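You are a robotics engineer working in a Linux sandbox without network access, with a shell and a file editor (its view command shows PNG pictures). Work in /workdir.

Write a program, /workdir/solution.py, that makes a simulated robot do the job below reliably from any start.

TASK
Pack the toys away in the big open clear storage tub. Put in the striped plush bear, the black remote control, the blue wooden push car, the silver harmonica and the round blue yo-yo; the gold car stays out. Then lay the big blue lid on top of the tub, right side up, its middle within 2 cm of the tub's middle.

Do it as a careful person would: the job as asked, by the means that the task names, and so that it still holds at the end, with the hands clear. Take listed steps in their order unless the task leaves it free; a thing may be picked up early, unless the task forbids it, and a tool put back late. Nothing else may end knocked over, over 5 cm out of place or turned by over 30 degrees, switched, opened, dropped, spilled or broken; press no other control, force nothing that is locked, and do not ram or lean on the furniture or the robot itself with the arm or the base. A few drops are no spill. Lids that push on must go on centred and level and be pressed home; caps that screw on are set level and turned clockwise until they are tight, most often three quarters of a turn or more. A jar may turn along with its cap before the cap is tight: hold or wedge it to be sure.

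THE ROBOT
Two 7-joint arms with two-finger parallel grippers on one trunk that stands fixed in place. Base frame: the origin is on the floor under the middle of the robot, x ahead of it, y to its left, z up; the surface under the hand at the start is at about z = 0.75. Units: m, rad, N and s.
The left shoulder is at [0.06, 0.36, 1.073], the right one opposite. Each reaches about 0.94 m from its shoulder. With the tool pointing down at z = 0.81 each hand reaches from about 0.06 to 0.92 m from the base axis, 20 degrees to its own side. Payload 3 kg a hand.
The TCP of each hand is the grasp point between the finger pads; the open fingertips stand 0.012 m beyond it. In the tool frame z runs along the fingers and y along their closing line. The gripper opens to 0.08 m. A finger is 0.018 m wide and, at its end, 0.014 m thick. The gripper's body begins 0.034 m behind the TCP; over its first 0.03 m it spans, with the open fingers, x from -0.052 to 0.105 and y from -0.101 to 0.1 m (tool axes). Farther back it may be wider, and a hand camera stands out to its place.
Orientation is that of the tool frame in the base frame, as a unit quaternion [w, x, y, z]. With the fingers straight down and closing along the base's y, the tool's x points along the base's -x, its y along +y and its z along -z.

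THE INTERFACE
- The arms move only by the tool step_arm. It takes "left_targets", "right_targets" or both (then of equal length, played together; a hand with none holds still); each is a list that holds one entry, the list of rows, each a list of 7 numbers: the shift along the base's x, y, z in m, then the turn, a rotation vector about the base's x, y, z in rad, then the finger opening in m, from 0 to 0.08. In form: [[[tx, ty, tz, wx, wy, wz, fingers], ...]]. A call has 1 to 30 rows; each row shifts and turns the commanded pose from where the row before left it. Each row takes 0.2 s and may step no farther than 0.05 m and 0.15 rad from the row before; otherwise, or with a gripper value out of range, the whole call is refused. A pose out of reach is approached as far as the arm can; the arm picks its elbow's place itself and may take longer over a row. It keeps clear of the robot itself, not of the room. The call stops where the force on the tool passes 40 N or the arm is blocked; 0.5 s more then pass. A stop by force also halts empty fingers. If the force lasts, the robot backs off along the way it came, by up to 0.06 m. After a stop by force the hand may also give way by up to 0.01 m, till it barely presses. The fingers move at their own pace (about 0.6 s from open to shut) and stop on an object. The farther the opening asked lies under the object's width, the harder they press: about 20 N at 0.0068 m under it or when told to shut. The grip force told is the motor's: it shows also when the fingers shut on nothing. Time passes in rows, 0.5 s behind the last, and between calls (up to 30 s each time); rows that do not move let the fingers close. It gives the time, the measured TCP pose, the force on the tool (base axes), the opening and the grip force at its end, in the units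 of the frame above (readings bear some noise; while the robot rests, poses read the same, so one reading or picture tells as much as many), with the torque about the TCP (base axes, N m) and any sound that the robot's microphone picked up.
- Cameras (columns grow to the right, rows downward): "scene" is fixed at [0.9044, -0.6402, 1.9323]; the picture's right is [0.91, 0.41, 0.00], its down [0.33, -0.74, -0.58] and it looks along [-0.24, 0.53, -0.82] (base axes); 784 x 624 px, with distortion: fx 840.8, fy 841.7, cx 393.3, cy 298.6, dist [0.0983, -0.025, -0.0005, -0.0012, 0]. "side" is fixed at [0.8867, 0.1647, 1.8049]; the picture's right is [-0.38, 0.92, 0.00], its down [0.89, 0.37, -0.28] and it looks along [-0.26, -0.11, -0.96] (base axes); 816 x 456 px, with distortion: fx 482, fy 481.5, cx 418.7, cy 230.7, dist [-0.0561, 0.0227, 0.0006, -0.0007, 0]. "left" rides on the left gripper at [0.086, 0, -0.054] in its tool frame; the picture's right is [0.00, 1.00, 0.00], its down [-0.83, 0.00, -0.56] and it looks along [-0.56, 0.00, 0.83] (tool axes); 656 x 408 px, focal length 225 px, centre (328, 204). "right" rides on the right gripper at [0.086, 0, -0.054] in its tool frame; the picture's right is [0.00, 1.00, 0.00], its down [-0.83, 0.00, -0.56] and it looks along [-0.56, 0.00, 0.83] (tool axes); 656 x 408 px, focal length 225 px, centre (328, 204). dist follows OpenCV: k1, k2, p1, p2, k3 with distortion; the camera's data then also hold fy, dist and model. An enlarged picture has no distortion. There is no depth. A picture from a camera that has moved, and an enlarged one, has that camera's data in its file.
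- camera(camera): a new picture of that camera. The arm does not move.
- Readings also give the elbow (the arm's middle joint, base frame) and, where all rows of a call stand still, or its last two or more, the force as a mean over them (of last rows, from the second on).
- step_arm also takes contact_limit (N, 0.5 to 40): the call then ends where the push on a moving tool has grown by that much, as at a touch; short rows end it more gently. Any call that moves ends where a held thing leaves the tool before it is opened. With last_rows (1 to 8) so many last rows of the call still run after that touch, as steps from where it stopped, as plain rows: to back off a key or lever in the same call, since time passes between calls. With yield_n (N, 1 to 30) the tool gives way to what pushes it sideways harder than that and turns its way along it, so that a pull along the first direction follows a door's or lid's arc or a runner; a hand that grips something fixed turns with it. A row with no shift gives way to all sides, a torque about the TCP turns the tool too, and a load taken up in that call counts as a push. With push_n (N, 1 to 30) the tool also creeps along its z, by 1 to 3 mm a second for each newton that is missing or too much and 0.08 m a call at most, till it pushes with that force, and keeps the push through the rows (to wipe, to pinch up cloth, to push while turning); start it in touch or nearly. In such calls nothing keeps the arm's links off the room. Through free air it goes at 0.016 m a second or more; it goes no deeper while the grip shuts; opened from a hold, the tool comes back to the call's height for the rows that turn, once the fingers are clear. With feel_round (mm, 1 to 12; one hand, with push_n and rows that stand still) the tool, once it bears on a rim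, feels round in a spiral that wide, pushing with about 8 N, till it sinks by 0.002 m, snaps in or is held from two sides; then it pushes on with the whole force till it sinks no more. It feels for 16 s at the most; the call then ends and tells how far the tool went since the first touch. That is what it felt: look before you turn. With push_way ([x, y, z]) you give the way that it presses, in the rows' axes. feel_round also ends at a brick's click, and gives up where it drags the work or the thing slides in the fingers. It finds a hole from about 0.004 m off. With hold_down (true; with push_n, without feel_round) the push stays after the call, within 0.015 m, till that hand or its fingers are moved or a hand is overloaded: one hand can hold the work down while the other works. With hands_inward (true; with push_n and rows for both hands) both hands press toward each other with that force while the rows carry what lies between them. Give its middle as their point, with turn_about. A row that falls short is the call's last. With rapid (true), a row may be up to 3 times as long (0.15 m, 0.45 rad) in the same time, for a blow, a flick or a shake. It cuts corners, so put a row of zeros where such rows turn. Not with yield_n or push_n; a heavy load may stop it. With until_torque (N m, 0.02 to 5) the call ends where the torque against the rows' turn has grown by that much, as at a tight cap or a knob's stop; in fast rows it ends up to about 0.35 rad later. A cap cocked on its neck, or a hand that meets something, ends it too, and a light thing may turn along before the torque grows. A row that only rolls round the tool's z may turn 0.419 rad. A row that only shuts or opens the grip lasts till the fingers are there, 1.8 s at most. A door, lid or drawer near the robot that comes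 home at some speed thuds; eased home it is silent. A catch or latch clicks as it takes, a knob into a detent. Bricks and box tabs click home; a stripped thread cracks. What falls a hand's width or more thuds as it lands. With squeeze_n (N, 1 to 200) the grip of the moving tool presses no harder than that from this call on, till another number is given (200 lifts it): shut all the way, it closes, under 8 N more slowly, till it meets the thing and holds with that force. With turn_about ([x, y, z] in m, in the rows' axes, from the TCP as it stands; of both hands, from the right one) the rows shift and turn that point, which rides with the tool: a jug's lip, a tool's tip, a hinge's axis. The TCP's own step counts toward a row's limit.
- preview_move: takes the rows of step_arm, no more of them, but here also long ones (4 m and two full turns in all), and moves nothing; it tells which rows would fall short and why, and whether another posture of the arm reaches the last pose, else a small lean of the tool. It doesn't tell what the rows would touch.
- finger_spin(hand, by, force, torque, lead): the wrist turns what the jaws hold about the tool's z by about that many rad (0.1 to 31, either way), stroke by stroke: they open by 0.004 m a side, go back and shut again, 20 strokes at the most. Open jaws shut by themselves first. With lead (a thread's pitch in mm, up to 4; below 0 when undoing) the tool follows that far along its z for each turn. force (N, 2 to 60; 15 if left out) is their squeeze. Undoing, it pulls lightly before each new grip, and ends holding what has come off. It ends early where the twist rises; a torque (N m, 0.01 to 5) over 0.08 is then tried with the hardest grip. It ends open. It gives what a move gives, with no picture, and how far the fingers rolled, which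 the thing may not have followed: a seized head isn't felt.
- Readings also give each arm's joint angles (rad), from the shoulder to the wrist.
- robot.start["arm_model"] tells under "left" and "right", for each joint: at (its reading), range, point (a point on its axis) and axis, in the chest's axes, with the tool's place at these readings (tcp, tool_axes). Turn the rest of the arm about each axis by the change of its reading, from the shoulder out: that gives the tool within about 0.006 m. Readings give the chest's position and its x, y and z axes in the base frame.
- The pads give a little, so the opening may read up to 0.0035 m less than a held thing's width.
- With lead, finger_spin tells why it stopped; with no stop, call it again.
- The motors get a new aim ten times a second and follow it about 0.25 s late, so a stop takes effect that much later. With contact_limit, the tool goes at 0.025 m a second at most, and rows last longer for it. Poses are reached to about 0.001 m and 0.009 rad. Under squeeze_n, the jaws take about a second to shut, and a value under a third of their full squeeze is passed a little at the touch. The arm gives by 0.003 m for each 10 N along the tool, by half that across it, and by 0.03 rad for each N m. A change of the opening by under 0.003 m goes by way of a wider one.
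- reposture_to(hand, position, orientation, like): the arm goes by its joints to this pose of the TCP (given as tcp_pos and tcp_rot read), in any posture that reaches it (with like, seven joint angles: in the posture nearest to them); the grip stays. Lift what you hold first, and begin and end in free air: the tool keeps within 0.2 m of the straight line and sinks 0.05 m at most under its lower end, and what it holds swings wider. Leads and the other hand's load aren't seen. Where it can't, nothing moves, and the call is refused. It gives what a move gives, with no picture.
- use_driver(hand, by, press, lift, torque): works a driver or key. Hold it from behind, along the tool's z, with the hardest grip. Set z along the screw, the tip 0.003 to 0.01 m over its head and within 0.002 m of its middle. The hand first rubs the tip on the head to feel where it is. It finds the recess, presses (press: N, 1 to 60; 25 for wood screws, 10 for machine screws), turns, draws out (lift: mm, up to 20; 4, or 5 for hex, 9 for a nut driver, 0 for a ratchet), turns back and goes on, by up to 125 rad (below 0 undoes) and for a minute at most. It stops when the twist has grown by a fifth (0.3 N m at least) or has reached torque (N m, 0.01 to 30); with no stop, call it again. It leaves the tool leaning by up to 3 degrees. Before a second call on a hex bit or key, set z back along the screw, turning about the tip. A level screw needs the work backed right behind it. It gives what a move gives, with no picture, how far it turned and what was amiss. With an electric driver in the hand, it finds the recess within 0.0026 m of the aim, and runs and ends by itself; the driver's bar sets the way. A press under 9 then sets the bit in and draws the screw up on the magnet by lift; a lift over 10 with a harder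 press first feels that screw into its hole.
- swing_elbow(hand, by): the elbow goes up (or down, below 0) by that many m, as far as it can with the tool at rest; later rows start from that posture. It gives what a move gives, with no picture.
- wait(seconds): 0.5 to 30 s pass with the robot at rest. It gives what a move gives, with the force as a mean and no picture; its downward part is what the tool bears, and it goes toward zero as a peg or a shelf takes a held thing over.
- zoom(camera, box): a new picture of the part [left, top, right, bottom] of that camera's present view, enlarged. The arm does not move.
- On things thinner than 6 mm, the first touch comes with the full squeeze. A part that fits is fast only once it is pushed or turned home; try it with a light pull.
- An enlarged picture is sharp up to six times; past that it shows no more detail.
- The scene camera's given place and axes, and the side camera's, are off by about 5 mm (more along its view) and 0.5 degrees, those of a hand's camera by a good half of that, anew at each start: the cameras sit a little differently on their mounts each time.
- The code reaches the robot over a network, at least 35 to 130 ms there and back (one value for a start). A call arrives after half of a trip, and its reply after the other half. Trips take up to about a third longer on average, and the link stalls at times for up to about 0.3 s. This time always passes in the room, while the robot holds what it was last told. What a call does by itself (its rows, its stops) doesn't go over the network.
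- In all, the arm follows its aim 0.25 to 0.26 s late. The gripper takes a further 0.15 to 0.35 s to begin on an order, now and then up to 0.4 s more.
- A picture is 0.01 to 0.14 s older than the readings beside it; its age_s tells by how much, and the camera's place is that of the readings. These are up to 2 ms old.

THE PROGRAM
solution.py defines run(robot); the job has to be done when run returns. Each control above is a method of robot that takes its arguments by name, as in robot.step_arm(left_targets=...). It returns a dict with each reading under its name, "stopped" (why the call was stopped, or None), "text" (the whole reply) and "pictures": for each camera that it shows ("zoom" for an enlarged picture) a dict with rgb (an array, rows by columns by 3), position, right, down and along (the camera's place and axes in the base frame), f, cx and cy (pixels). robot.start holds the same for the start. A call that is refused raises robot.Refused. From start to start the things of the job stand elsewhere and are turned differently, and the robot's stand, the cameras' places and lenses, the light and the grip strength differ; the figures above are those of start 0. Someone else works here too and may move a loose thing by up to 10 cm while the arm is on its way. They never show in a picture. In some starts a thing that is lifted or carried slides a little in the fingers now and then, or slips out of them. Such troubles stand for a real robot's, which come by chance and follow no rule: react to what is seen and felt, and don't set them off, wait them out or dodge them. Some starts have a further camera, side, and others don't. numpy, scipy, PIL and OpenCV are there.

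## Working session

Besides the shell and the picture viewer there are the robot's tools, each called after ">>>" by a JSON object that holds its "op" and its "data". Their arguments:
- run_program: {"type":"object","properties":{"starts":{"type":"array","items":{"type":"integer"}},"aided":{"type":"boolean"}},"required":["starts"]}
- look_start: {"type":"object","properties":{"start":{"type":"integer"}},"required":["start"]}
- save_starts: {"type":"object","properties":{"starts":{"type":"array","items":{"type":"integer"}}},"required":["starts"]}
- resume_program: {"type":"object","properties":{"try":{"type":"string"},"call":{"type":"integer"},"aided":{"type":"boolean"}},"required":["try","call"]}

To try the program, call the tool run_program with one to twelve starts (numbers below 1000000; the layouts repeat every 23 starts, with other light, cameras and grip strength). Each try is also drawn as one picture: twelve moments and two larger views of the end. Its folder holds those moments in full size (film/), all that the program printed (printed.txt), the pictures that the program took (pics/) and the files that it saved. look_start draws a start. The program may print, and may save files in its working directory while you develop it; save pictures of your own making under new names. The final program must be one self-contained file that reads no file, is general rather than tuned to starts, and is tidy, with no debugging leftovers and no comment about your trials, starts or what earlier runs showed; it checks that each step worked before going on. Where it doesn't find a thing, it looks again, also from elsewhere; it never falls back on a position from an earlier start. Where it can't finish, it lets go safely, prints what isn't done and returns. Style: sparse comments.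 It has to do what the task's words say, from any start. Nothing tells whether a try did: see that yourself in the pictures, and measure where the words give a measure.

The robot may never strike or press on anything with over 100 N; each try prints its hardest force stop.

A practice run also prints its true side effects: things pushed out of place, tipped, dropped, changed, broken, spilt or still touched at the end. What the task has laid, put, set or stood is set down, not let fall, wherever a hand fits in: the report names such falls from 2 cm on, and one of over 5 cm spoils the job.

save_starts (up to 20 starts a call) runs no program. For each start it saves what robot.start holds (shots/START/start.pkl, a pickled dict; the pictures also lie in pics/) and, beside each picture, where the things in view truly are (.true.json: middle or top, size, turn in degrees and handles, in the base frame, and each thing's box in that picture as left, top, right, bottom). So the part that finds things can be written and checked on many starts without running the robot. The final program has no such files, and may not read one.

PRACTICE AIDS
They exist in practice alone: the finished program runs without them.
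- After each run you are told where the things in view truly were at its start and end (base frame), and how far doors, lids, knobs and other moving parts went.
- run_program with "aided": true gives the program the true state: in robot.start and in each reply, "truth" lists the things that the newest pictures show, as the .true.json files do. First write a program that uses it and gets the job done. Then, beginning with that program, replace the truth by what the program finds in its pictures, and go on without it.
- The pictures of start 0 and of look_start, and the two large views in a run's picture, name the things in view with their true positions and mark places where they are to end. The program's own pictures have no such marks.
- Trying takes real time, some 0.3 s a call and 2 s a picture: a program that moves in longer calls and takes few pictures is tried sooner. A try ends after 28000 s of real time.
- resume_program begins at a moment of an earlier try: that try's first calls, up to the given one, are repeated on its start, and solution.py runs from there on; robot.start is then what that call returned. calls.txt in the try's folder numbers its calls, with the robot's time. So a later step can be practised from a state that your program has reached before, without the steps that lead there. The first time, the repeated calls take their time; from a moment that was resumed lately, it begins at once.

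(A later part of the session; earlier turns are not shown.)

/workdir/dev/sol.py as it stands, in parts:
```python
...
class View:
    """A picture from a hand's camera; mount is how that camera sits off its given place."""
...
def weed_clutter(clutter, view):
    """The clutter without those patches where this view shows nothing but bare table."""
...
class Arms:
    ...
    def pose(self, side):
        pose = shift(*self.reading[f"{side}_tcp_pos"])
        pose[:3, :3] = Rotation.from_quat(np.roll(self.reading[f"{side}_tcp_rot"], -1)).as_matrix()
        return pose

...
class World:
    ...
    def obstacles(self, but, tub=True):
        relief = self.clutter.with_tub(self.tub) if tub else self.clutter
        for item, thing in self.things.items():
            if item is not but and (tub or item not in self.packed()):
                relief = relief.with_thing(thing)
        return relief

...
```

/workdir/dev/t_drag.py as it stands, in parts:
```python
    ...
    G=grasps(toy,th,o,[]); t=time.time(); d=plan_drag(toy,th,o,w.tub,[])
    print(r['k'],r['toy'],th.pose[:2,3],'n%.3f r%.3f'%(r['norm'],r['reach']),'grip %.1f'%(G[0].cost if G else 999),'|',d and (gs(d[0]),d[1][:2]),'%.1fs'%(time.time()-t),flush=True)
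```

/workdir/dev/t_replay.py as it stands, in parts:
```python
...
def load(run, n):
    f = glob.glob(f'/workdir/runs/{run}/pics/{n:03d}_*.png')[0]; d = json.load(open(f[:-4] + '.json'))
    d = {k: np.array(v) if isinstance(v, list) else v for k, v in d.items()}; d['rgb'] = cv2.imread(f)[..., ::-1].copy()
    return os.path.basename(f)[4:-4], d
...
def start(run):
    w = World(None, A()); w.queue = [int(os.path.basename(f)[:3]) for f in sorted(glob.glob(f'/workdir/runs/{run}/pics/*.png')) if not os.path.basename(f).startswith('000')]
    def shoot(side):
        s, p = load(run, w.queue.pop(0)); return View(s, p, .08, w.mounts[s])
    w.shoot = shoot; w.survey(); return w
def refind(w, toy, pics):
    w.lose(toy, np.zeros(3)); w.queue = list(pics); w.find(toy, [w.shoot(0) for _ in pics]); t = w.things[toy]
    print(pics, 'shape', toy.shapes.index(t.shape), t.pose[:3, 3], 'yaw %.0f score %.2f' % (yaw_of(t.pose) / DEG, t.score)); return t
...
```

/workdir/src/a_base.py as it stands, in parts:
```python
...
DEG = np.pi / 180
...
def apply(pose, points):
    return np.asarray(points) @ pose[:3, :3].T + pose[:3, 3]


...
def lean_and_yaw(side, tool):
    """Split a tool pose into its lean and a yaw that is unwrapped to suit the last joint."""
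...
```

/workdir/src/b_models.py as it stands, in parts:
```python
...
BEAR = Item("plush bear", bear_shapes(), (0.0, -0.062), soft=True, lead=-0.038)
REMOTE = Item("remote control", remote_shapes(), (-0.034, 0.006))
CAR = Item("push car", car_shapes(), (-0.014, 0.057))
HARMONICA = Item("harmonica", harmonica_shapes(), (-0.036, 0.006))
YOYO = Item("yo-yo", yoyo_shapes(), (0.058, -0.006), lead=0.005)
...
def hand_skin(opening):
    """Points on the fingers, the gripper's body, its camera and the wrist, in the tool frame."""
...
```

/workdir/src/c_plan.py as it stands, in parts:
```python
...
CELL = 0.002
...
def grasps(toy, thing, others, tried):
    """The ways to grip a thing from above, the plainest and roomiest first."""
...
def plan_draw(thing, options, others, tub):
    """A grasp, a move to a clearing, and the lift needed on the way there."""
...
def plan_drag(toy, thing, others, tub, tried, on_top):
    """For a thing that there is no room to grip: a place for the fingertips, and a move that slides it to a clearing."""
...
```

View /tmp/a.png

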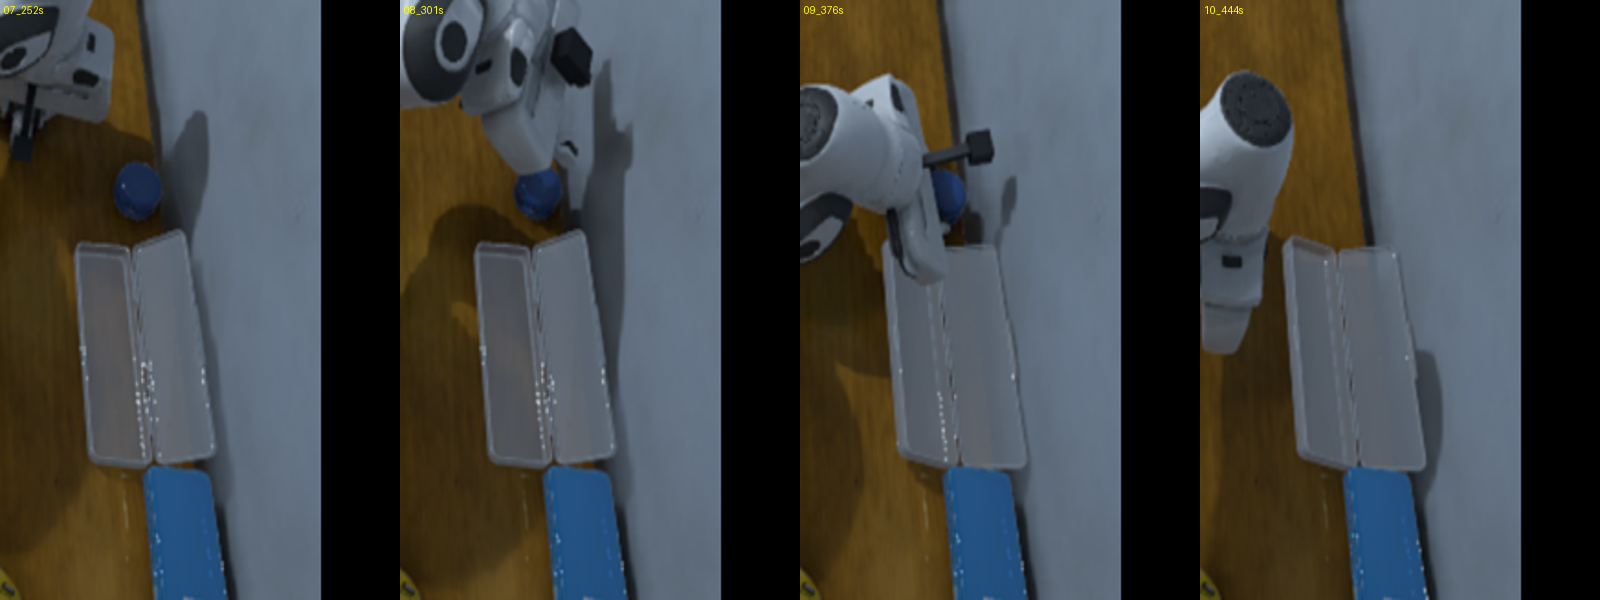

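View /tmp/sheet.png

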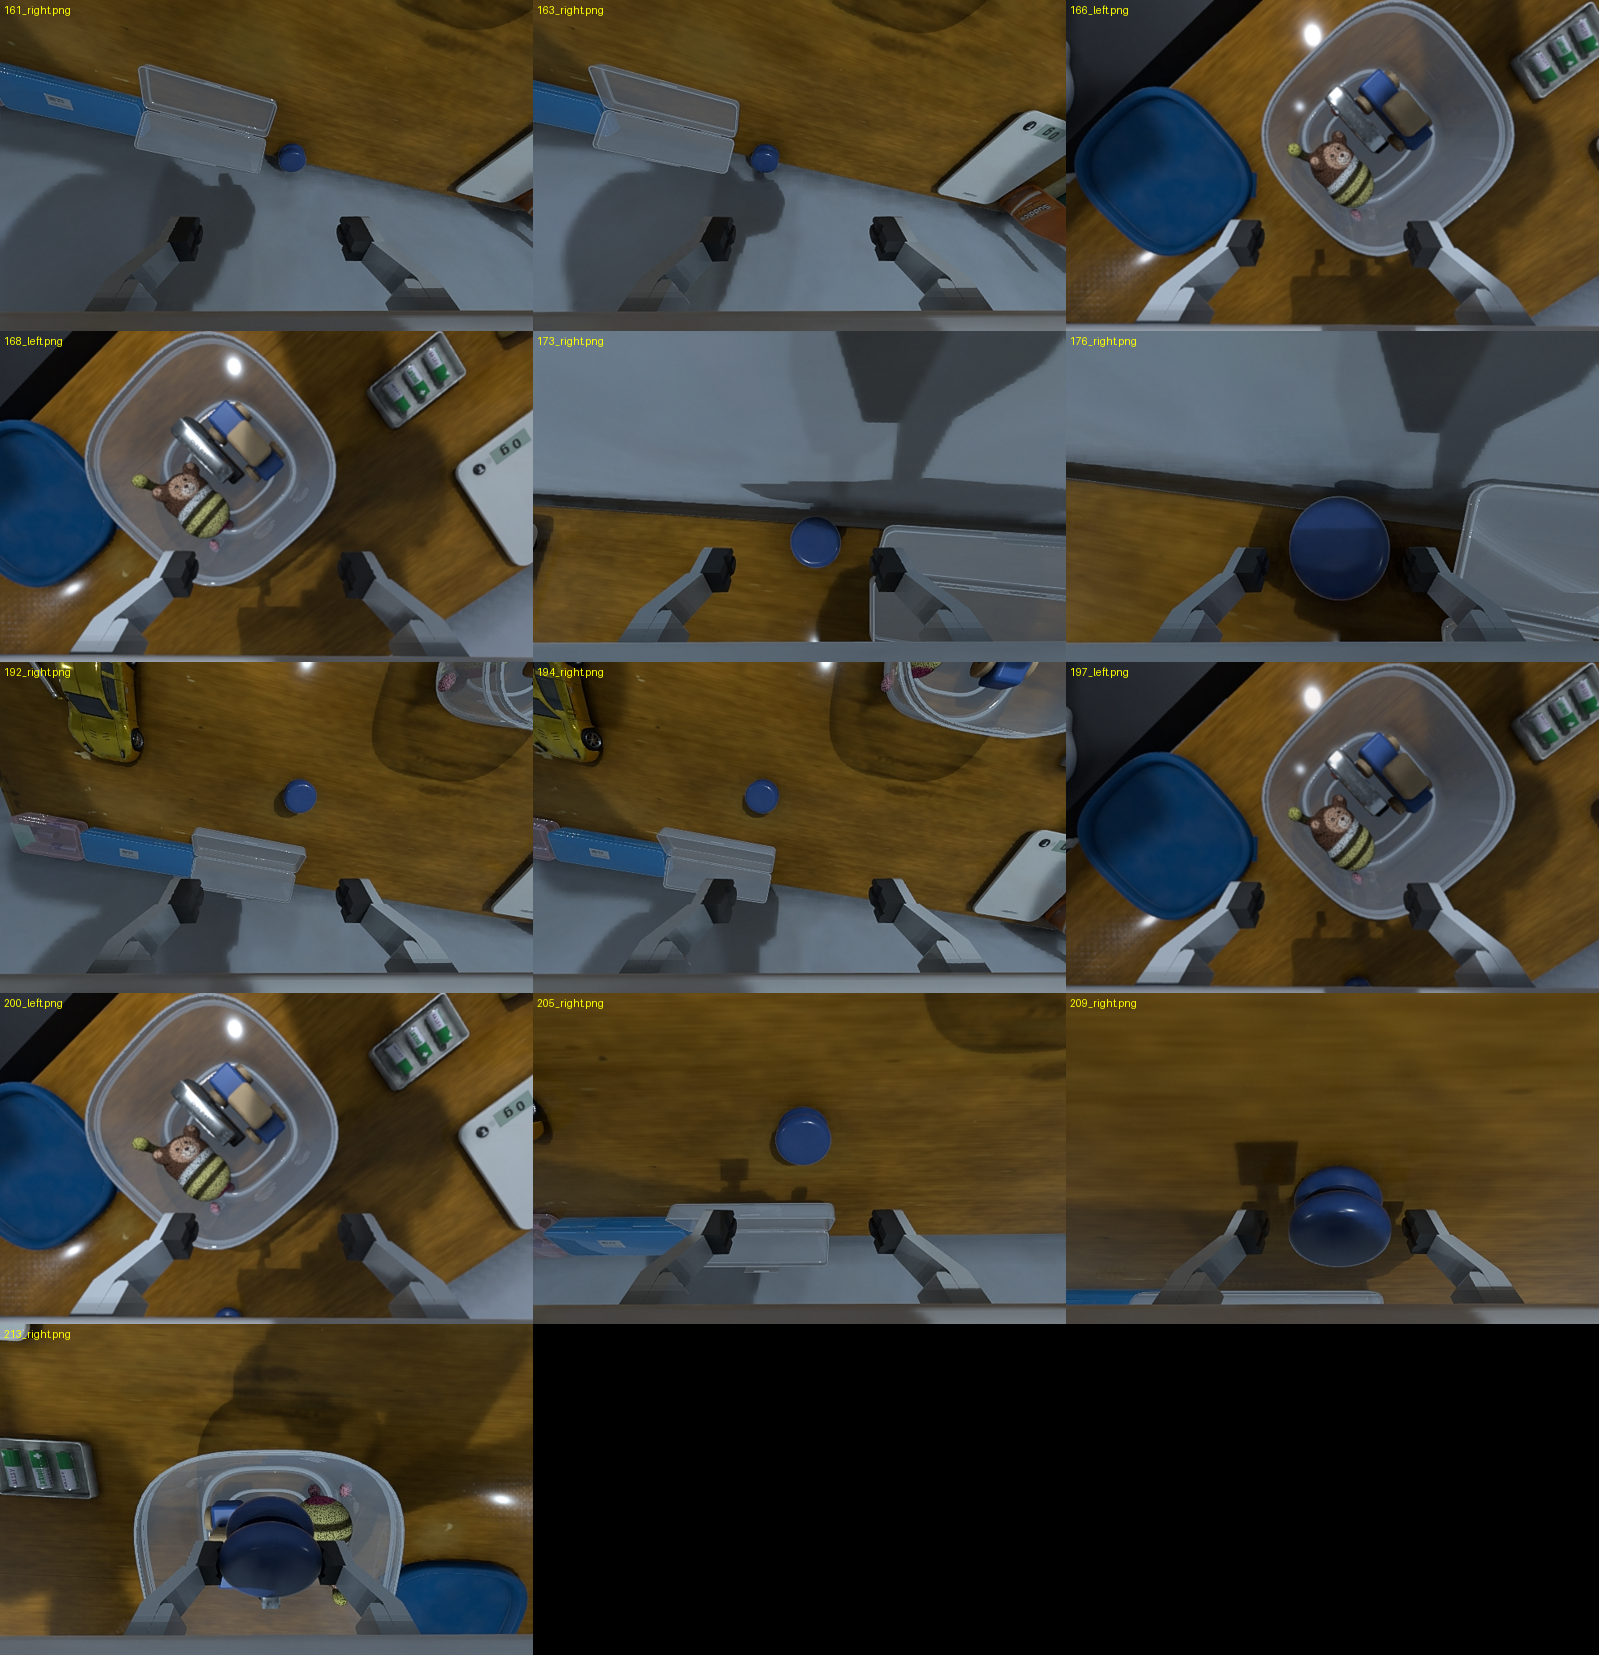

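```bash
cd /workdir; cat src/c_plan.py
```

```text
# ---------------------------------------------------------------- planning

CELL = 0.002
CORNER = np.array([0.0, -1.0])
GRID = np.stack(np.meshgrid(np.arange(680), np.arange(1000), indexing="ij"), -1) * CELL + CORNER


def disc(radius):
    return cv2.getStructuringElement(cv2.MORPH_ELLIPSE, (2 * int(round(radius)) + 1,) * 2)


def squircle_norm(pose, points, power=3.08):
    local = (points - pose[:2, 3]) @ pose[:2, :2]
    return (np.abs(local) ** power).sum(-1) ** (1 / power)


class Relief:
    """Heights over the table on a fine grid; all that is under a height counts as solid."""

    def __init__(self, z=None):
        self.z = np.zeros(GRID.shape[:2], np.float32) if z is None else z.astype(np.float32)

    def __or__(self, other):
        return Relief(np.maximum(self.z, other.z))

    def index(self, points):
        cells = np.rint((points[..., :2] - CORNER) / CELL).astype(np.int32)
        return cells[..., 0] * self.z.shape[1] + cells[..., 1]

    def at(self, points):
        return self.z.take(self.index(points), mode="clip")

    def with_thing(self, thing):
        points = apply(thing.pose, thing.shape.skin)
        z = np.zeros_like(self.z)
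        np.maximum.at(z.reshape(-1), self.index(points) % z.size, points[:, 2] - TABLE)
        return self | Relief(cv2.morphologyEx(z, cv2.MORPH_CLOSE, disc(2)))

    def with_tub(self, tub):
        i, j = ((tub[:2, 3] - CORNER) / CELL).astype(int)
        window = np.s_[max(0, i - 80):i + 80, max(0, j - 80):j + 80]
        norm = squircle_norm(tub, GRID[window])
        z = np.zeros_like(self.z)
        z[window] = np.clip((norm - TUB_WALL) / TUB_TAPER, TUB_FLOOR, TUB_HEIGHT) * (norm < TUB_RIM + 0.003)
        return self | Relief(z)

    def grown(self, margin):
        return Relief(cv2.dilate(self.z, disc(margin / CELL)))

    def overlap(self, points):
        """How far the deepest of these points lies under the relief."""
        return (self.at(points) + TABLE - points[:, 2]).max(initial=-1.0)

    def sweep(self, points, move):
        return max(self.overlap(points + part * move * (1, 1, 0)) for part in np.linspace(0.07, 1, 14))

    def hurdle(self, points, move):
        """How far the points that are clear now must rise to stay clear along this level move."""
        return self.sweep(points[self.at(points) + TABLE < points[:, 2] + 0.001], move)

    def landing(self, offsets, spots):
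        """The height at which a cloud of points, lowered at each spot, first touches."""
        index = self.index(spots)[:, None] + self.index(offsets[:, :2] + CORNER)
        return (self.z.take(index, mode="clip") - offsets[:, 2].astype(np.float32)).max(1)


@dataclass
class Grasp:
    side: str
    tool: np.ndarray
    held: np.ndarray
    grip: Grip
    opening: float
    cost: float


@dataclass
class Stow:
    tool: np.ndarray
    rest: np.ndarray
    fall: float
    cost: float


# The arm picks its own posture, so the forearm may hang this much lower than reckoned.
SAG = 0.02


def forearm_skin(side, tool):
    """Points round the wrist joint and the forearm, which holds it from the inner side."""
    wrist = wrist_of(side, tool, 0.2)
    inward = SIDES[side] * unit(np.cross(wrist - tool[:3, 3], tool[:3, 2]))
    back = SHOULDER[side] + 0.2 * UP - wrist
    back = unit(back - inward * (back @ inward))
    frame = shift(*wrist)
    frame[:3, :3] = np.column_stack([back, np.cross(inward, back), inward])
    rings = [squircle(radius, z, 24, 2) for z, radius in zip(np.linspace(-0.055, 0.125, 10), [0.04] + [0.05] * 8 + [0.035])]
    rings += [squircle(0.047, d, 24, 2)[:, ::-1] + (0, 0, 0.08 - 0.35 * d) for d in np.arange(0.02, 0.24, 0.015)]
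    return apply(frame, np.vstack(rings))


def repeats(tool, tried, within=0.012):
    return sum(gap(tool, old) < within and np.abs(tool - old)[:3, :3].max() < 0.2 for old in tried)


def approaches(toy, thing):
    """The reachable tool poses for each grip, with how the thing then sits in the hand and a cost for leaning."""
    shape = thing.shape
    turns = np.arange(0, 360, 10) if shape.round else (0, 180)
    rolls = (0, 8, -8) if shape.round else (0, 8, -8, 16, -16, 24, -24)
    skews = (0,) if shape.round or toy.soft else (0, 15, -15)
    pitches = [0] + [s * pitch for pitch in (8, 16, 24, 30, 34, 38, 42, 46) for s in (1, -1)]
    for half_turn, roll, skew, pitch in product(turns, rolls, skews, pitches):
        lying = thing.pose @ turn(z=half_turn * DEG) if shape.round else thing.pose
        pitched = turn(y=pitch * DEG) @ DOWN
        attitude = turn(z=skew * DEG) @ turn(x=roll * DEG) @ pitched
        cost = abs(pitch) / 16 + abs(roll) / (16 if toy.soft else 5) + abs(skew) / 5
        sides = list(SIDES)
        for grip in shape.grips:
            square = shift(grip.x, grip.y, grip.z) @ turn(z=0 if shape.round else grip.angle + half_turn * DEG)
            tool = lying @ square @ attitude
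            for side in [side for side in sides if reachable(side, tool)]:
                # A hard thing squares itself to the pads as they shut.
                held = np.linalg.inv(square @ (attitude if toy.soft else pitched))
                yield Grasp(side, tool, held, grip, OPEN, cost + grip.risk + 0.6 * (not reachable(side, tool, 0.006)))
                if shape.round:
                    sides.remove(side)


def grasps(toy, thing, others, tried):
    """The ways to grip a thing from above, the plainest and roomiest first."""
    own = Relief().with_thing(thing)
    tight, roomy = others.grown(0.003), others.grown(0.012)
    sole = apply(thing.pose, thing.shape.sole)
    wedged = max(0, tight.overlap(sole))
    found = []
    for grasp in approaches(toy, thing):
        options = []
        for slack, slack_cost in ((0.024, 0.0), (0.012, 0.7)):
            opening = min(OPEN, grasp.grip.width + slack)
            hand = apply(grasp.tool, hand_skin(opening))
            if own.overlap(hand) <= (0.012 if toy.soft else -0.001) and hand[:, 2].min() > TABLE + 0.002:
                squeeze = 600 * max(0, tight.overlap(hand) + 0.002) + min(1, 100 * max(0, roomy.overlap(hand) + 0.003))
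                options.append((slack_cost + squeeze, opening))
        if options:
            cost, opening = min(options)
            squared = np.c_[apply(grasp.tool @ grasp.held, thing.shape.sole)[:, :2], sole[:, 2]]
            cost += 300 * max(0, tight.overlap(squared) - wedged)
            graze = roomy.overlap(forearm_skin(grasp.side, grasp.tool))
            cost += 600 * max(0, graze) + 200 * max(0, graze + SAG / 2) + repeats(grasp.tool, tried)
            found.append(replace(grasp, opening=opening, cost=grasp.cost + cost))
    return sorted(found, key=lambda grasp: grasp.cost)


def release_opening(toy, grip):
    return min(OPEN, grip.width + (0.008 if toy.soft else 0.007))


def berths(toy, tub, packed):
    """The toy's place in those turns and mirrorings of the packing pattern that best agree with what is in the tub.

    The harmonica's is on the remote, or on the car's roof if it would press the remote's keys.
    """
    if toy is HARMONICA and CAR in packed and any(thing.shape.keys_take_load for thing in packed.values()):
        return [packed[CAR].pose @ shift(CABIN)]
    frames = [tub @ turn(z=k * np.pi / 2) @ np.diag([mirror, 1.0, 1.0, 1.0])
              for k, mirror in product(range(4), (1, -1))]
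    misfit = np.array([sum(gap(frame @ shift(*other.berth), thing.pose) for other, thing in packed.items())
                       for frame in frames])
    return [frame @ shift(*toy.berth) for frame, off in zip(frames, misfit) if off < misfit.min() + 0.02]


class Packer:
    """Finds where a held toy can be set down in the tub: low, steady, and with room for the hand."""

    def __init__(self, tub, packed, margin=0.0):
        self.tub, self.packed = tub, packed
        walls, hard, soft = Relief().with_tub(tub), Relief(), Relief()
        for toy, thing in packed.items():
            if toy.soft:
                soft = soft.with_thing(thing)
            else:
                hard = hard.with_thing(thing)
        self.ground = walls | hard | soft
        self.padded = walls.grown(0.004 + margin) | hard.grown(0.002 + margin / 2) | soft
        squashed = Relief(cv2.erode(soft.z, disc(2)) - 0.008)
        self.snug = walls.grown(0.002 + margin) | hard.grown(0.002 + margin / 2) | squashed
        steps = np.arange(-0.072, 0.073, 0.004)
        spots = np.stack(np.meshgrid(steps, steps), -1).reshape(-1, 2) + np.rint(tub[:2, 3] / CELL) * CELL
        self.spots = spots[squircle_norm(tub, spots) < 0.072]

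    def best(self, toy, shape, grasp):
        """Try the toy's berth with ample room round the hand, then with little, then the whole tub."""
        step = 30 if shape.round else 90
        stow = self.search(toy, shape, grasp, self.padded, 0.022, step)
        if not stow or stow.cost > 0.03:
            stow = self.search(toy, shape, grasp, self.snug, 0.022, step, stow)
        if not stow or stow.cost > 0.04:
            stow = self.search(toy, shape, grasp, self.padded, 1.0, 22.5, stow)
        return stow

    def search(self, toy, shape, grasp, bounds, stray, yaw_step, best=None):
        hand = hand_skin(release_opening(toy, grasp.grip))
        to_tool = shift(*-shape.middle) @ np.linalg.inv(grasp.held)
        rolls = (0, 15, -15, 24, -24, 30, -30, 36, -36) if toy.soft else (0, 7, -7, 14, -14)
        pitches = (0, 10, -10, 20, -20, 30, -30) if shape.round else (0, 8, -8)
        quarters = [(shape.sole[:, 0] * a > 0.004) & (shape.sole[:, 1] * b > 0.003)
                    for a, b in product((1, -1), repeat=2)]
        bed = self.ground if toy.soft else bounds
        pull = 1.5 if toy.soft else 0.5
        # A round toy slides off a perch.
        gravity = 1.0 if shape.round else 0.3
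        places = berths(toy, self.tub, self.packed)
        for yaw in yaw_of(self.tub) + np.arange(0, 360, yaw_step) * DEG:
            off = np.min([np.linalg.norm(self.spots - place[:2, 3], axis=1)
                          + (0 if shape.round else 0.04 * abs(wrap(yaw - yaw_of(place), np.pi)))
                          for place in places], 0)
            spots, off = self.spots[off < stray], off[off < stray]
            if not len(spots):
                continue
            sole = apply(turn(z=yaw), shape.sole)
            props = np.array([self.ground.landing(sole[quarter], spots) for quarter in quarters])
            rest, wobble = props.mean(0), np.ptp(props, axis=0)
            top = props.max(0) + shape.height + 0.3 * wobble
            base = gravity * rest + 0.5 * wobble + pull * off + 10 * np.maximum(0, top - HEADROOM)
            for roll, pitch in product(rolls, pitches):
                tilt_cost = (abs(roll) * (0.2 if toy.soft else 1) + abs(pitch)) * 0.0003
                keep = np.flatnonzero(base + tilt_cost < (best.cost if best else 1.0))
                if not len(keep):
                    continue
                attitude = turn(z=yaw) @ turn(y=pitch * DEG) @ turn(x=roll * DEG)
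                cloud = apply(attitude @ to_tool, hand)
                cloud = cloud[cloud[:, 2] < TUB_HEIGHT - shape.middle[2]]
                height = np.maximum(bounds.landing(cloud, spots[keep]) + 0.001,
                                    bed.landing(apply(attitude, shape.sole - shape.middle), spots[keep]))
                fall = np.maximum(0, height - shape.middle[2] - rest[keep])
                cost = base[keep] + tilt_cost + fall + 2 * np.maximum(0, fall - 0.015)
                for i in np.argsort(cost)[:6]:
                    if best and cost[i] >= best.cost:
                        break
                    tool = shift(*spots[keep[i]], TABLE + height[i]) @ attitude @ to_tool
                    if (reachable(grasp.side, tool, 0.006) and reachable(grasp.side, shift(z=0.17) @ tool, 0.003)
                            and self.padded.overlap(forearm_skin(grasp.side, tool)) < -SAG):
                        best = Stow(tool, on_table(*spots[keep[i]], yaw, rest[keep[i]]), fall[i], cost[i])
                        break
        return best


def plan_stow(toy, thing, options, packer):
    """The grasp that gives the best pick and set-down together, with that set-down."""
    best, stows = None, {}
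    for grasp in options:
        if (best and grasp.cost > best[0] - 0.3) or len(stows) >= 24:
            break
        key = (grasp.side, np.round(grasp.held, 3).tobytes())
        if grasp.grip.risk or key in stows:
            continue
        stow = stows[key] = packer.best(toy, thing.shape, grasp)
        if stow and (best is None or grasp.cost + 100 * stow.cost < best[0]):
            best = (grasp.cost + 100 * stow.cost, grasp, stow)
    return best and best[1:]


def clearings(thing, others, tub):
    """Moves of all directions and lengths to free places that are easy to pick from, with their costs, the best first."""
    sole = apply(thing.pose, thing.shape.sole) - thing.pose[:3, 3]
    spots = GRID[::5, ::5].reshape(-1, 2)
    way = np.linalg.norm(spots - thing.pose[:2, 3], axis=1)
    spots, way = spots[way < 0.3], way[way < 0.3]
    cost = 4 * way + 1000 * others.grown(0.012).landing(sole, spots) + 30 * others.grown(0.034).landing(sole, spots)
    cost += 30 * np.maximum(0, 0.245 - squircle_norm(tub, spots)) + 100 * (spots[:, 0] < 0.42)
    stretch = {side: np.linalg.norm(spots - SHOULDER[side][:2], axis=1) for side in SIDES}
    packers = [side for side in SIDES if np.linalg.norm(tub[:2, 3] - SHOULDER[side][:2]) < 0.78] or SIDES
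    cost += 40 * np.maximum(0, np.min([stretch[side] for side in packers], 0) - 0.775)
    ranked = np.argsort(cost)[:np.count_nonzero(cost < 8)]
    sector = np.arctan2(*(spots - thing.pose[:2, 3]).T) // (15 * DEG) + 100 * np.digitize(way, (0.02, 0.05, 0.09, 0.15))
    choice = ranked[np.sort(np.unique(sector[ranked], return_index=True)[1])]
    return [(np.append(spots[i], TABLE) - thing.pose[:3, 3], cost[i]) for i in choice]


def plan_draw(thing, options, others, tub):
    """A grasp, a move to a clearing, and the lift needed on the way there."""
    near, moves = others.grown(0.012), clearings(thing, others, tub)
    best = None
    for grasp in options[:12]:
        body = np.vstack([apply(grasp.tool, hand_skin(grasp.opening)), apply(thing.pose, thing.shape.sole)])
        before = forearm_skin(grasp.side, grasp.tool)
        for move, cost in moves:
            if best and grasp.cost + cost > best[0]:
                break
            tool = shift(*move) @ grasp.tool
            if not reachable(grasp.side, tool):
                continue
            after = forearm_skin(grasp.side, tool)
            clash = max(0, near.overlap(apply(tool, hand_skin(grasp.opening))), near.overlap(after) + SAG)
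            hurdle = max(near.hurdle(body, move), others.hurdle(body, move))
            for relief in (near, others):
                graze = relief.sweep(np.vstack([before, after - move]), move)
                if graze > relief.overlap(before) + 0.003:
                    hurdle = max(hurdle, graze + SAG)
            lift = 0.0015 if hurdle < 0.001 else hurdle + 0.015 / (1 + grasp.grip.risk)
            total = grasp.cost + cost + 600 * clash + (10 + 8 * grasp.grip.risk ** 2) * lift
            if lift < 0.14 and (best is None or total < best[0]):
                best = (total, grasp, move, lift)
    return best and best[1:]


# The fingertips come and go this far along the tool, which takes them under the tub's overhang.
PORCH = shift(z=-0.03)


def unsheltered(tub, points):
    """Those points that are not in the nook under the tub's overhang."""
    height, norm = points[:, 2] - TABLE, squircle_norm(tub, points[:, :2])
    return points[(height > 0.08) | (norm < TUB_WALL + 0.004 + TUB_TAPER * height) | (norm > TUB_RIM + 0.01)]


def presses(toy, thing, others, tub, tried, on_top):
    """The ways for the shut fingertips to bear on a thing or to stand behind its end, the plainest and roomiest first."""
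    shape, own = thing.shape, Relief().with_thing(thing)
    tight, roomy = others.grown(0.003), others.grown(0.012)
    end = shape.hull[:, 0].max()
    places = shape.perches if on_top else (-end - 0.022, end + 0.022)
    found = []
    for x, yaw, pitch in product(places, np.arange(0, 360, 10) * DEG, (0, 15, -15, 30, -30, 42, -42, 52, -52)):
        spot = apply(thing.pose @ turn(z=yaw * shape.round), (x, 0, shape.height))
        attitude = turn(y=pitch * DEG) @ DOWN @ shift(0.009 * np.sign(pitch), 0, -0.012)
        tool = on_table(*spot[:2], yaw_of(thing.pose) + yaw, own.at(spot) if on_top else 0.012) @ attitude
        sides, hand = [side for side in SIDES if reachable(side, tool)], apply(tool, hand_skin(0.0))
        if not sides or own.overlap(hand) > (0.02 if toy.soft else 0.005):
            continue
        cost = 4 + abs(pitch) / 16 + 1.5 * abs(x / end if on_top else np.sin(2 * yaw)) + 2 * repeats(tool, tried)
        cost += 600 * max(0, tight.overlap(np.vstack([unsheltered(tub, hand), apply(tool @ PORCH, hand_skin(0.0))])) + 0.002)
        cost += min(1, 100 * max(0, roomy.overlap(hand) + 0.003))
        for side in sides:
            if roomy.overlap(forearm_skin(side, tool)) < -2 * SAG:
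                found.append(Grasp(side, tool, np.linalg.inv(tool) @ thing.pose, Grip(x, shape.height, 0.0), 0.0, cost))
    return sorted(found, key=lambda press: press.cost)


def plan_drag(toy, thing, others, tub, tried, on_top):
    """For a thing that there is no room to grip: a place for the fingertips, and a move that slides it to a clearing."""
    tight, roomy = others.grown(0.003), others.grown(0.012)
    sole, grip = apply(thing.pose, thing.shape.sole), thing.shape.grips[0]
    picker = apply(thing.pose @ shift(grip.x, grip.y, grip.z) @ DOWN, hand_skin(OPEN))
    moves = [(move * (1, 1, 0), cost + 40 * max(0, roomy.overlap(picker + move)) + 20 * max(0, roomy.hurdle(sole, move)))
             for move, cost in clearings(thing, others, tub)
             if np.linalg.norm(move[:2]) > 0.03 and tight.hurdle(sole, move) < 0.001]
    best = None
    for press in presses(toy, thing, others, tub, tried, on_top)[:80]:
        hand, offset = apply(press.tool, hand_skin(0.0)), apply(press.tool, (0, 0, 0.004)) - thing.middle
        lead = toy.lead if on_top else -0.95 * abs(press.grip.x)
        for move, cost in moves:
            tool, total = shift(*move) @ press.tool, press.cost + cost
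            if best and total > best[0] or offset @ unit(move) > lead or not reachable(press.side, tool):
                continue
            total += 600 * max(0, tight.hurdle(hand, move), tight.overlap(hand + move))
            forearm = np.vstack([forearm_skin(press.side, press.tool), forearm_skin(press.side, tool) - move])
            if (best is None or total < best[0]) and roomy.sweep(forearm, move) < -2 * SAG:
                best = (total, replace(press, cost=total - cost), move)
    return best and best[1:]


def plan_haul(tub, others, move):
    """A pinch on the tub's rim, in line with its middle, by which it can be slid that far, if its way is free."""
    if others.grown(0.012).hurdle(apply(tub, TUB.skin), move) > 0.001:
        return None
    outline = squircle(TUB_RIM - 0.002, TUB_HEIGHT - 0.003)
    # A pinch on a corner would twist the tub.
    rim, flank = apply(tub, outline), np.abs(outline[:, :2]).min(1) < 0.07
    ahead = flank * [unit(point - rim.mean(0)) @ move for point in rim]
    found = []
    for side, i, half_turn in product(SIDES, (ahead.argmax(), ahead.argmin()), (0, np.pi)):
        x, y, _ = rim[(i + 1) % len(rim)] - rim[i - 1]
        tool = shift(*rim[i]) @ turn(z=np.arctan2(y, x) + half_turn) @ DOWN
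        if all(reachable(side, shift(*step) @ tool, 0.01) for step in (0.1 * UP, 0 * UP, move)):
            cost = np.linalg.norm(rim[i] - SHOULDER[side]) + 0.1 * abs(lean_and_yaw(side, tool)[2])
            found.append(Grasp(side, tool, np.linalg.inv(tool) @ tub, Grip(0.0, TUB_HEIGHT, 0.006), 0.03, cost))
    return min(found, key=lambda pinch: pinch.cost, default=None)


def plan_room(toy, thing, others, tub, limit):
    """The pinch and the shortest slide that take the tub out of the way of a grasp that costs less than the limit."""
    walls = Relief().with_tub(tub).grown(0.03)
    limbs = [np.vstack([apply(grasp.tool, hand_skin(grasp.opening)), forearm_skin(grasp.side, grasp.tool) - SAG * UP])
             for grasp in grasps(toy, thing, others, [])[:3] if grasp.cost < limit]
    for length, bearing, limb in product(np.arange(0, 0.13, 0.01), np.arange(0, 360, 15) * DEG, limbs):
        move = apply(turn(z=bearing), (length, 0, 0))
        if walls.overlap(limb - move) < 0 and (pinch := plan_haul(tub, others.with_thing(thing), move)):
            return (pinch, move) if length > 0.015 else None
    return None


def sagging(held):
    """How the lid sits in the hand, roughly, once it hangs by the pinched edge."""
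    edge = np.linalg.inv(held)[:3, 3]
    return held @ shift(*edge) @ turn(*10 * DEG * unit(np.cross(edge, UP))) @ shift(*-edge)


def plan_lid(lid, tub, others, tried):
    """A grasp on the lid's bead, and the lid's pose on the tub."""
    near = others.grown(0.012)
    grip, opening = Grip(0.0, 0.015, 0.016, y=LID_BEAD, leeway=0.009), 0.04
    plans = []
    for side, edge, half_turn, quarter, pitch in product(SIDES, range(4), (0, np.pi), range(4), (0, 0.2, -0.2, 0.4, -0.4)):
        pinch = turn(z=edge * np.pi / 2) @ shift(0, grip.y, grip.z + 0.01 * abs(pitch)) @ turn(z=half_turn) @ turn(y=pitch) @ DOWN
        seat = shift(z=LID_SEAT) @ turn(z=quarter * np.pi / 2)
        goal = tub @ seat
        tools = [lid @ pinch, goal @ pinch]
        if not all(reachable(side, shift(z=dz) @ tool, 0.01) for tool in tools for dz in (0, 0.1)):
            continue
        outer = [SIDES[side] * (tool[1, 3] - thing[1, 3]) / LID_BEAD for tool, thing in zip(tools, (lid, goal))]
        cost = abs(wrap(yaw_of(goal) - yaw_of(lid))) - 0.5 * outer[1] - 0.2 * outer[0] + repeats(tools[0], tried, 0.06)
        cost += 0.2 * sum(abs(lean_and_yaw(side, tool)[2]) for tool in tools)
        cost += 5 * abs(pitch) + 20 * (1 + tools[0][2, 2])
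        cost += 600 * max(0, near.overlap(apply(tools[0], hand_skin(opening))), near.overlap(forearm_skin(side, tools[0])) + SAG)
        # The height of a leaning lid is known only roughly, so the fingers feel on down for it.
        raised = tools[0][2, 3] - pinch[2, 3] - TABLE
        extra = raised if raised < 0.02 else 0.005
        deep = replace(grip, leeway=grip.leeway + max(extra, 0))
        plans.append((Grasp(side, shift(z=-extra) @ tools[0], np.linalg.inv(pinch), deep, opening, cost), seat))
    if not plans:
        raise Halt("no hand reaches both the lid and the tub")
    return min(plans, key=lambda plan: plan[0].cost)
```

```bash
cd /workdir; cat dev/t_replay.py dev/t_weed.py; grep -n "^def \|^class " src/d_see.py; sed -n '/^def map_clutter/,/^def novelty/p' src/d_see.py | head -90
```

```text
import sys, glob, json, os
import numpy as np, cv2
import sol
from sol import *
np.set_printoptions(precision=3, suppress=True, linewidth=200)
def load(run, n):
    f = glob.glob(f'/workdir/runs/{run}/pics/{n:03d}_*.png')[0]; d = json.load(open(f[:-4] + '.json'))
    d = {k: np.array(v) if isinstance(v, list) else v for k, v in d.items()}; d['rgb'] = cv2.imread(f)[..., ::-1].copy()
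    return os.path.basename(f)[4:-4], d
class A:
    def travel(s, *a): pass
    def reach(s, *a): pass
def start(run):
    w = World(None, A()); w.queue = [int(os.path.basename(f)[:3]) for f in sorted(glob.glob(f'/workdir/runs/{run}/pics/*.png')) if not os.path.basename(f).startswith('000')]
    def shoot(side):
        s, p = load(run, w.queue.pop(0)); return View(s, p, .08, w.mounts[s])
    w.shoot = shoot; w.survey(); return w
def refind(w, toy, pics):
    w.lose(toy, np.zeros(3)); w.queue = list(pics); w.find(toy, [w.shoot(0) for _ in pics]); t = w.things[toy]
    print(pics, 'shape', toy.shapes.index(t.shape), t.pose[:3, 3], 'yaw %.0f score %.2f' % (yaw_of(t.pose) / DEG, t.score)); return t
if __name__ == '__main__':
    w = start('082_start414'); w.things.pop(BEAR); print('harm', w.things[HARMONICA].pose[:3, 3])
    for pics in ((93, 95), (120, 122), (152, 154), (179, 181), (210, 212), (239, 241)):
        t = refind(w, REMOTE, pics); o = w.obstacles(REMOTE); G = grasps(REMOTE, t, o, [])
        print('  grips', [('%.1f' % g.cost, g.side, g.grip.x, g.opening, (lean_and_yaw(g.side, g.tool)[0][:2] / DEG).round()) for g in G[:2]])
        for top in (True, False):
            d = plan_drag(REMOTE, t, o, w.tub, [], top); print('  drag', top, d and ('%.1f' % d[0].cost, d[0].grip.x, d[1]))
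from t_replay import *
import time
runs = sorted(os.path.basename(d) for p in ('073','074','075', '082') for d in glob.glob(f'/workdir/runs/{p}_start*') if not os.path.exists(d+'/log.txt'))
for run in runs[int(sys.argv[1])::2]:
    try: w = start(run)
    except Exception as e: print(run, 'skip', type(e)); continue
    c0 = c = w.clutter; T = []
    for k in w.queue:
        s, p = load(run, k); v = View(s, p, .08, w.mounts[s])
        if v.pose[2, 3] > TABLE + .28: v.paints; t = time.process_time(); c = weed_clutter(c, v); T.append(time.process_time() - t)
    n, labels = cv2.connectedComponents((c0.z != c.z).astype(np.uint8))
    print(run[-3:], '%.2fs' % np.mean(T), *['%s%d' % (GRID[labels == k].mean(0).round(2), (labels == k).sum()) for k in range(1, n)], flush=True)
38:def looking_from(x, y, height, heading, slant):
44:def blur(image, sigma):
48:def fill_hull(canvas, pixels, value):
53:class View:
113:def sample(image, pixels):
118:class Surround:
145:def from_above(view, height):
150:def steepness(view):
155:def stamp(outlines, yaw, reach, filled):
168:def spread(image, kernel):
172:def peaks(votes, yaws, count, apart):
182:def guess_tub(views):
199:def ring_marks(view, clear, tub, reach):
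220:def fit_tub(views, tub, hiders=(), mounts=None):
249:def search_tub(views, hiders=(), mounts=None):
257:def back_to_front(shape, eye):
270:class Patch:
325:def climb(score, free, steps):
348:class Matcher:
391:def guess_thing(views, shape, surround, allowed, rest):
415:def find_thing(views, item, surround, allowed, rests):
436:def lid_outline(view, clear):
447:def fit_lid(views, lid, hiders):
466:def fit_held_lid(view, tool, held):
475:def novelty(view, earlier, move):
485:def map_clutter(views, things=None):
513:def weed_clutter(clutter, view):
def map_clutter(views, things=None):
    """The wall and what lies before the table; given the known things, also all else that covers it."""
    seen = bare = np.zeros(PLAN.shape[:2], bool)
    votes = np.zeros((2, *seen.shape))
    for view in views:
        mask = Surround(things or ()).mask(view)
        for vote, height in zip(votes, (0.025, 0)):
            pixels = from_above(view, height)
            clear, wood = cv2.erode(sample(mask, pixels), disc(2)) > 0.99, sample(view.paints["wood"], pixels)
            vote += clear * (0.6 - wood) * steepness(view) ** 2
        seen, bare = seen | clear, bare | clear & (wood > 0.88)
    # Glossy flanks mirror the wood, so the steeper views can outvote a slanting one.
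    bare &= votes.min(0) <= 0
    z = np.zeros(seen.shape)
    if things:
        _, labels, sizes, _ = cv2.connectedComponentsWithStats((seen & ~bare).astype(np.uint8), connectivity=4)
        covered = (labels > 0) & (sizes[labels, cv2.CC_STAT_AREA] > 40)
        covered = cv2.dilate(cv2.morphologyEx(covered.astype(np.uint8), cv2.MORPH_CLOSE, disc(3)), disc(1))
        # The broader a thing is, the higher it is taken to be.
        z = covered * np.minimum(0.07, 0.02 + 1.5 * STEP * cv2.distanceTransform(covered, cv2.DIST_L2, 3))
    table = PLAN[(cv2.morphologyEx(bare.astype(np.uint8), cv2.MORPH_OPEN, disc(3)) > 0) & (np.abs(PLAN[..., 1]) < 0.5), 0]
    z[PLAN[..., 0] < table.min(initial=0.3)] = 0.002
    z[PLAN[..., 0] > table.max(initial=0.9)] = 0.4
    to_plan = np.c_[np.eye(2) * CELL, (CORNER - PLAN[0, 0])[::-1]] / STEP
    flags = cv2.INTER_NEAREST | cv2.WARP_INVERSE_MAP
    return Relief(cv2.warpAffine(z.astype(np.float32), to_plan, GRID.shape[1::-1], flags=flags, borderMode=cv2.BORDER_REPLICATE))


def weed_clutter(clutter, view):
    """The clutter without those patches where this view shows nothing but bare table."""
    labels = cv2.connectedComponents((clutter.z > 0.01).astype(np.uint8))[1]
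    wood = np.min([sample(view.paints["wood"], view.project(np.insert(GRID, 2, TABLE + height, axis=2)))
                   for height in (0, 0.025)], 0)
    covered = np.bincount(labels.ravel(), wood.ravel() < 0.6) / np.bincount(labels.ravel())
    return Relief(clutter.z * ((labels == 0) | (covered[labels] > 0.02)))
```

```bash
cd /workdir/dev; cat > t_436.py <<'E'
from t_replay import *
run='088_start436'
w = start(run)
c0 = w.clutter
for t in (BEAR, REMOTE, CAR, HARMONICA): w.things.pop(t)
def show(z, name):
    a = z[int(.75/CELL):int(1.0/CELL), int(.55/CELL):int(1.0/CELL)]
    return cv2.resize(cv2.applyColorMap((np.clip(a/0.08,0,1)*255).astype(np.uint8), cv2.COLORMAP_JET), None, fx=3.5, fy=3.5, interpolation=0)
print('yoyo', w.things[YOYO].pose[:3,3])
def rep(t, tried=()):
    o = w.obstacles(YOYO); G = grasps(YOYO, t, o, list(tried))
    for g in G[:6]:
        hand = apply(g.tool, hand_skin(g.opening)); sel = (hand[:,1] < -0.17)
        print('  grip %.1f' % g.cost, g.side, g.grip.x, g.grip.z, g.opening, g.tool[:3,3], (lean_and_yaw(g.side, g.tool)[0][:2] / DEG).round(), 'yaw %.0f' % (lean_and_yaw(g.side, g.tool)[1]/DEG), 'lowest over case', hand[sel][hand[sel][:,2].argmin()])
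    d = plan_draw(t, G, o, w.tub); print('  draw', d and ('%.1f' % d[0].cost, d[0].tool[:3,3], d[1:]))
    d = plan_drag(YOYO, t, o, w.tub, list(tried), True); print('  drag', d and ('%.1f' % d[0].cost, d[0].grip.x, d[0].tool[:3,3], (lean_and_yaw(d[0].side, d[0].tool)[0][:2] / DEG).round(), lean_and_yaw(d[0].side, d[0].tool)[1]/DEG, d[1]))
    return d
d = rep(w.things[YOYO])
for k in (161,163):
    s,p = load(run,k); w.clutter = weed_clutter(w.clutter, View(s,p,.08,w.mounts[s]))
print('weeded', (c0.z != w.clutter.z).sum())
t = refind(w, YOYO, (161,163)); rep(t, [d[0].tool])
cv2.imwrite('/tmp/a.png', np.hstack([show(c0.z,''), show(w.obstacles(None).z,'')]))
np.set_printoptions(linewidth=250)
print((c0.z[int(.84/CELL):int(.99/CELL):4, int(.74/CELL):int(.88/CELL):4]*1000).astype(int))
E
python3 t_436.py; cat ../runs/088_start436/pics/000_scene.json | head -c 600; ls ../shots | head -40
```

```text
yoyo [ 0.921 -0.114  0.75 ]
  grip 14.5 right 0.016 0.029 0.079 [ 0.906 -0.109  0.779] [-14. -44.] yaw 162 lowest over case [ 0.842 -0.176  0.788]
  grip 19.2 right 0.013 0.029 0.079 [ 0.908 -0.112  0.779] [-13. -45.] yaw 175 lowest over case [ 0.859 -0.172  0.798]
  grip 20.7 right 0.006 0.029 0.079 [ 0.915 -0.115  0.779] [  4. -46.] yaw 195 lowest over case [ 0.916 -0.171  0.784]
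  grip 23.4 right 0.013 0.029 0.079 [ 0.909 -0.11   0.779] [ -7. -42.] yaw 159 lowest over case [ 0.84  -0.193  0.777]
  grip 24.9 right 0.01 0.029 0.079 [ 0.911 -0.112  0.779] [ -6. -46.] yaw 172 lowest over case [ 0.889 -0.17   0.786]
  grip 25.9 right 0.01 0.029 0.079 [ 0.911 -0.111  0.779] [ -8. -46.] yaw 159 lowest over case [ 0.843 -0.194  0.774]
  draw ('20.7', array([ 0.915, -0.115,  0.779]), (array([-0.161, -0.096,  0.   ]), np.float64(0.05607270487059134)))
  drag ('8.7', 0.0, array([ 0.917, -0.112,  0.8  ]), array([-16., -49.]), np.float64(-17.967886302252744), array([-0.041, -0.006,  0.   ]))
weeded 0
(161, 163) shape 0 [ 0.936 -0.118  0.75 ] yaw 14 score 0.66
  grip 172.9 right 0.016 0.029 0.079 [ 0.92  -0.12   0.779] [  3. -46.] yaw 184 lowest over case [ 0.925 -0.173  0.764]
  grip 175.4 right 0.0145 0.029 0.079 [ 0.921 -0.119  0.779] [  9. -46.] yaw 180 lowest over case [ 0.926 -0.17   0.757]
  grip 178.3 right 0.0175 0.029 0.079 [ 0.918 -0.12   0.779] [  3. -42.] yaw 184 lowest over case [ 0.923 -0.173  0.764]
  grip 179.0 right 0.0175 0.029 0.067 [ 0.919 -0.123  0.779] [ 10. -41.] yaw 194 lowest over case [ 0.926 -0.171  0.77 ]
  grip 179.6 right 0.0175 0.029 0.079 [ 0.918 -0.117  0.779] [  1. -47.] yaw 170 lowest over case [ 0.915 -0.17   0.769]
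  grip 179.6 right 0.0175 0.029 0.079 [ 0.918 -0.12   0.779] [ -3. -46.] yaw 187 lowest over case [ 0.924 -0.174  0.771]
  draw ('175.4', array([ 0.921, -0.119,  0.779]), (array([-0.176, -0.102,  0.   ]), np.float64(0.06475501046953688)))
  drag None
[[ 31  36  33  31  36  37  37  37  37  33  25   0   0   0   0   0   0   0]
 [ 42  47  45  42  47  48  48  48  48  39  28   0   0   0   0   0   0   0]
 [ 54  59  56  54  59  60  60  60  54  42  31   0   0   0   0   0   0   0]
 [ 65  70  68  65  70  70  70  65  54  42  31   0   0   0   0   0   0   0]
 [ 70  70  70  70  70  70  70  65  54  42  31   0   0   0   0   0   0   0]
 [ 70  70  70  70  70  70  70  65  54  42  31   0   0   0   0   0   0   0]
 [ 70  70  70  70  70  70  70  62  51  39  28   0   0   0   0   0   0   0]
 [ 70  70  70  70  70  70  70  60  48  37  25   0   0   0   0   0   0   0]
 [ 70  70  70  70  70  70  70  60  48  37  25   0   0   0   0   0   0   0]
 [ 70  70  70  70  70  70  70  65  53  42  31   0   0   0   0   0   0   0]
 [ 70  70  70  70  70  70  70  65  54  42  31   0   0   0   0   0   0   0]
 [ 70  70  70  70  70  70  70  65  54  42  31   0   0   0   0   0   0   0]
 [ 70  70  70  70  70  70  70  65  54  42  31   0   0   0   0   0   0   0]
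 [ 70  70  70  70  70  70  70  68  56  45  33  25   0   0   0   0   0   0]
 [400 400 400 400 400 400 400 400 400 400 400 400 400 400 400 400 400 400]
 [400 400 400 400 400 400 400 400 400 400 400 400 400 400 400 400 400 400]
 [400 400 400 400 400 400 400 400 400 400 400 400 400 400 400 400 400 400]
 [400 400 400 400 400 400 400 400 400 400 400 400 400 400 400 400 400 400]
 [400 400 400 400 400 400 400 400 400 400 400 400 400 400 400 400 400 400]]
{"position": [0.5885, -0.6629, 1.6863], "right": [0.9978, 0.0656, 0.0], "down": [0.0543, -0.8262, -0.5607], "along": [-0.0368, 0.5595, -0.828], "f": 688.7, "cx": 393.3, "cy": 298.6, "fy": 689.4, "dist": [0.0983, -0.025, -0.0005, -0.0012, 0], "model": "radial", "age_s": 0.128}0
1
10
11
12
13
14
15
16
17
18
19
2
20
21
22
23
24
25
26
27
28
29
3
30
31
32
33
34
35
36
37
38
39
4
5
6
7
8
9
```

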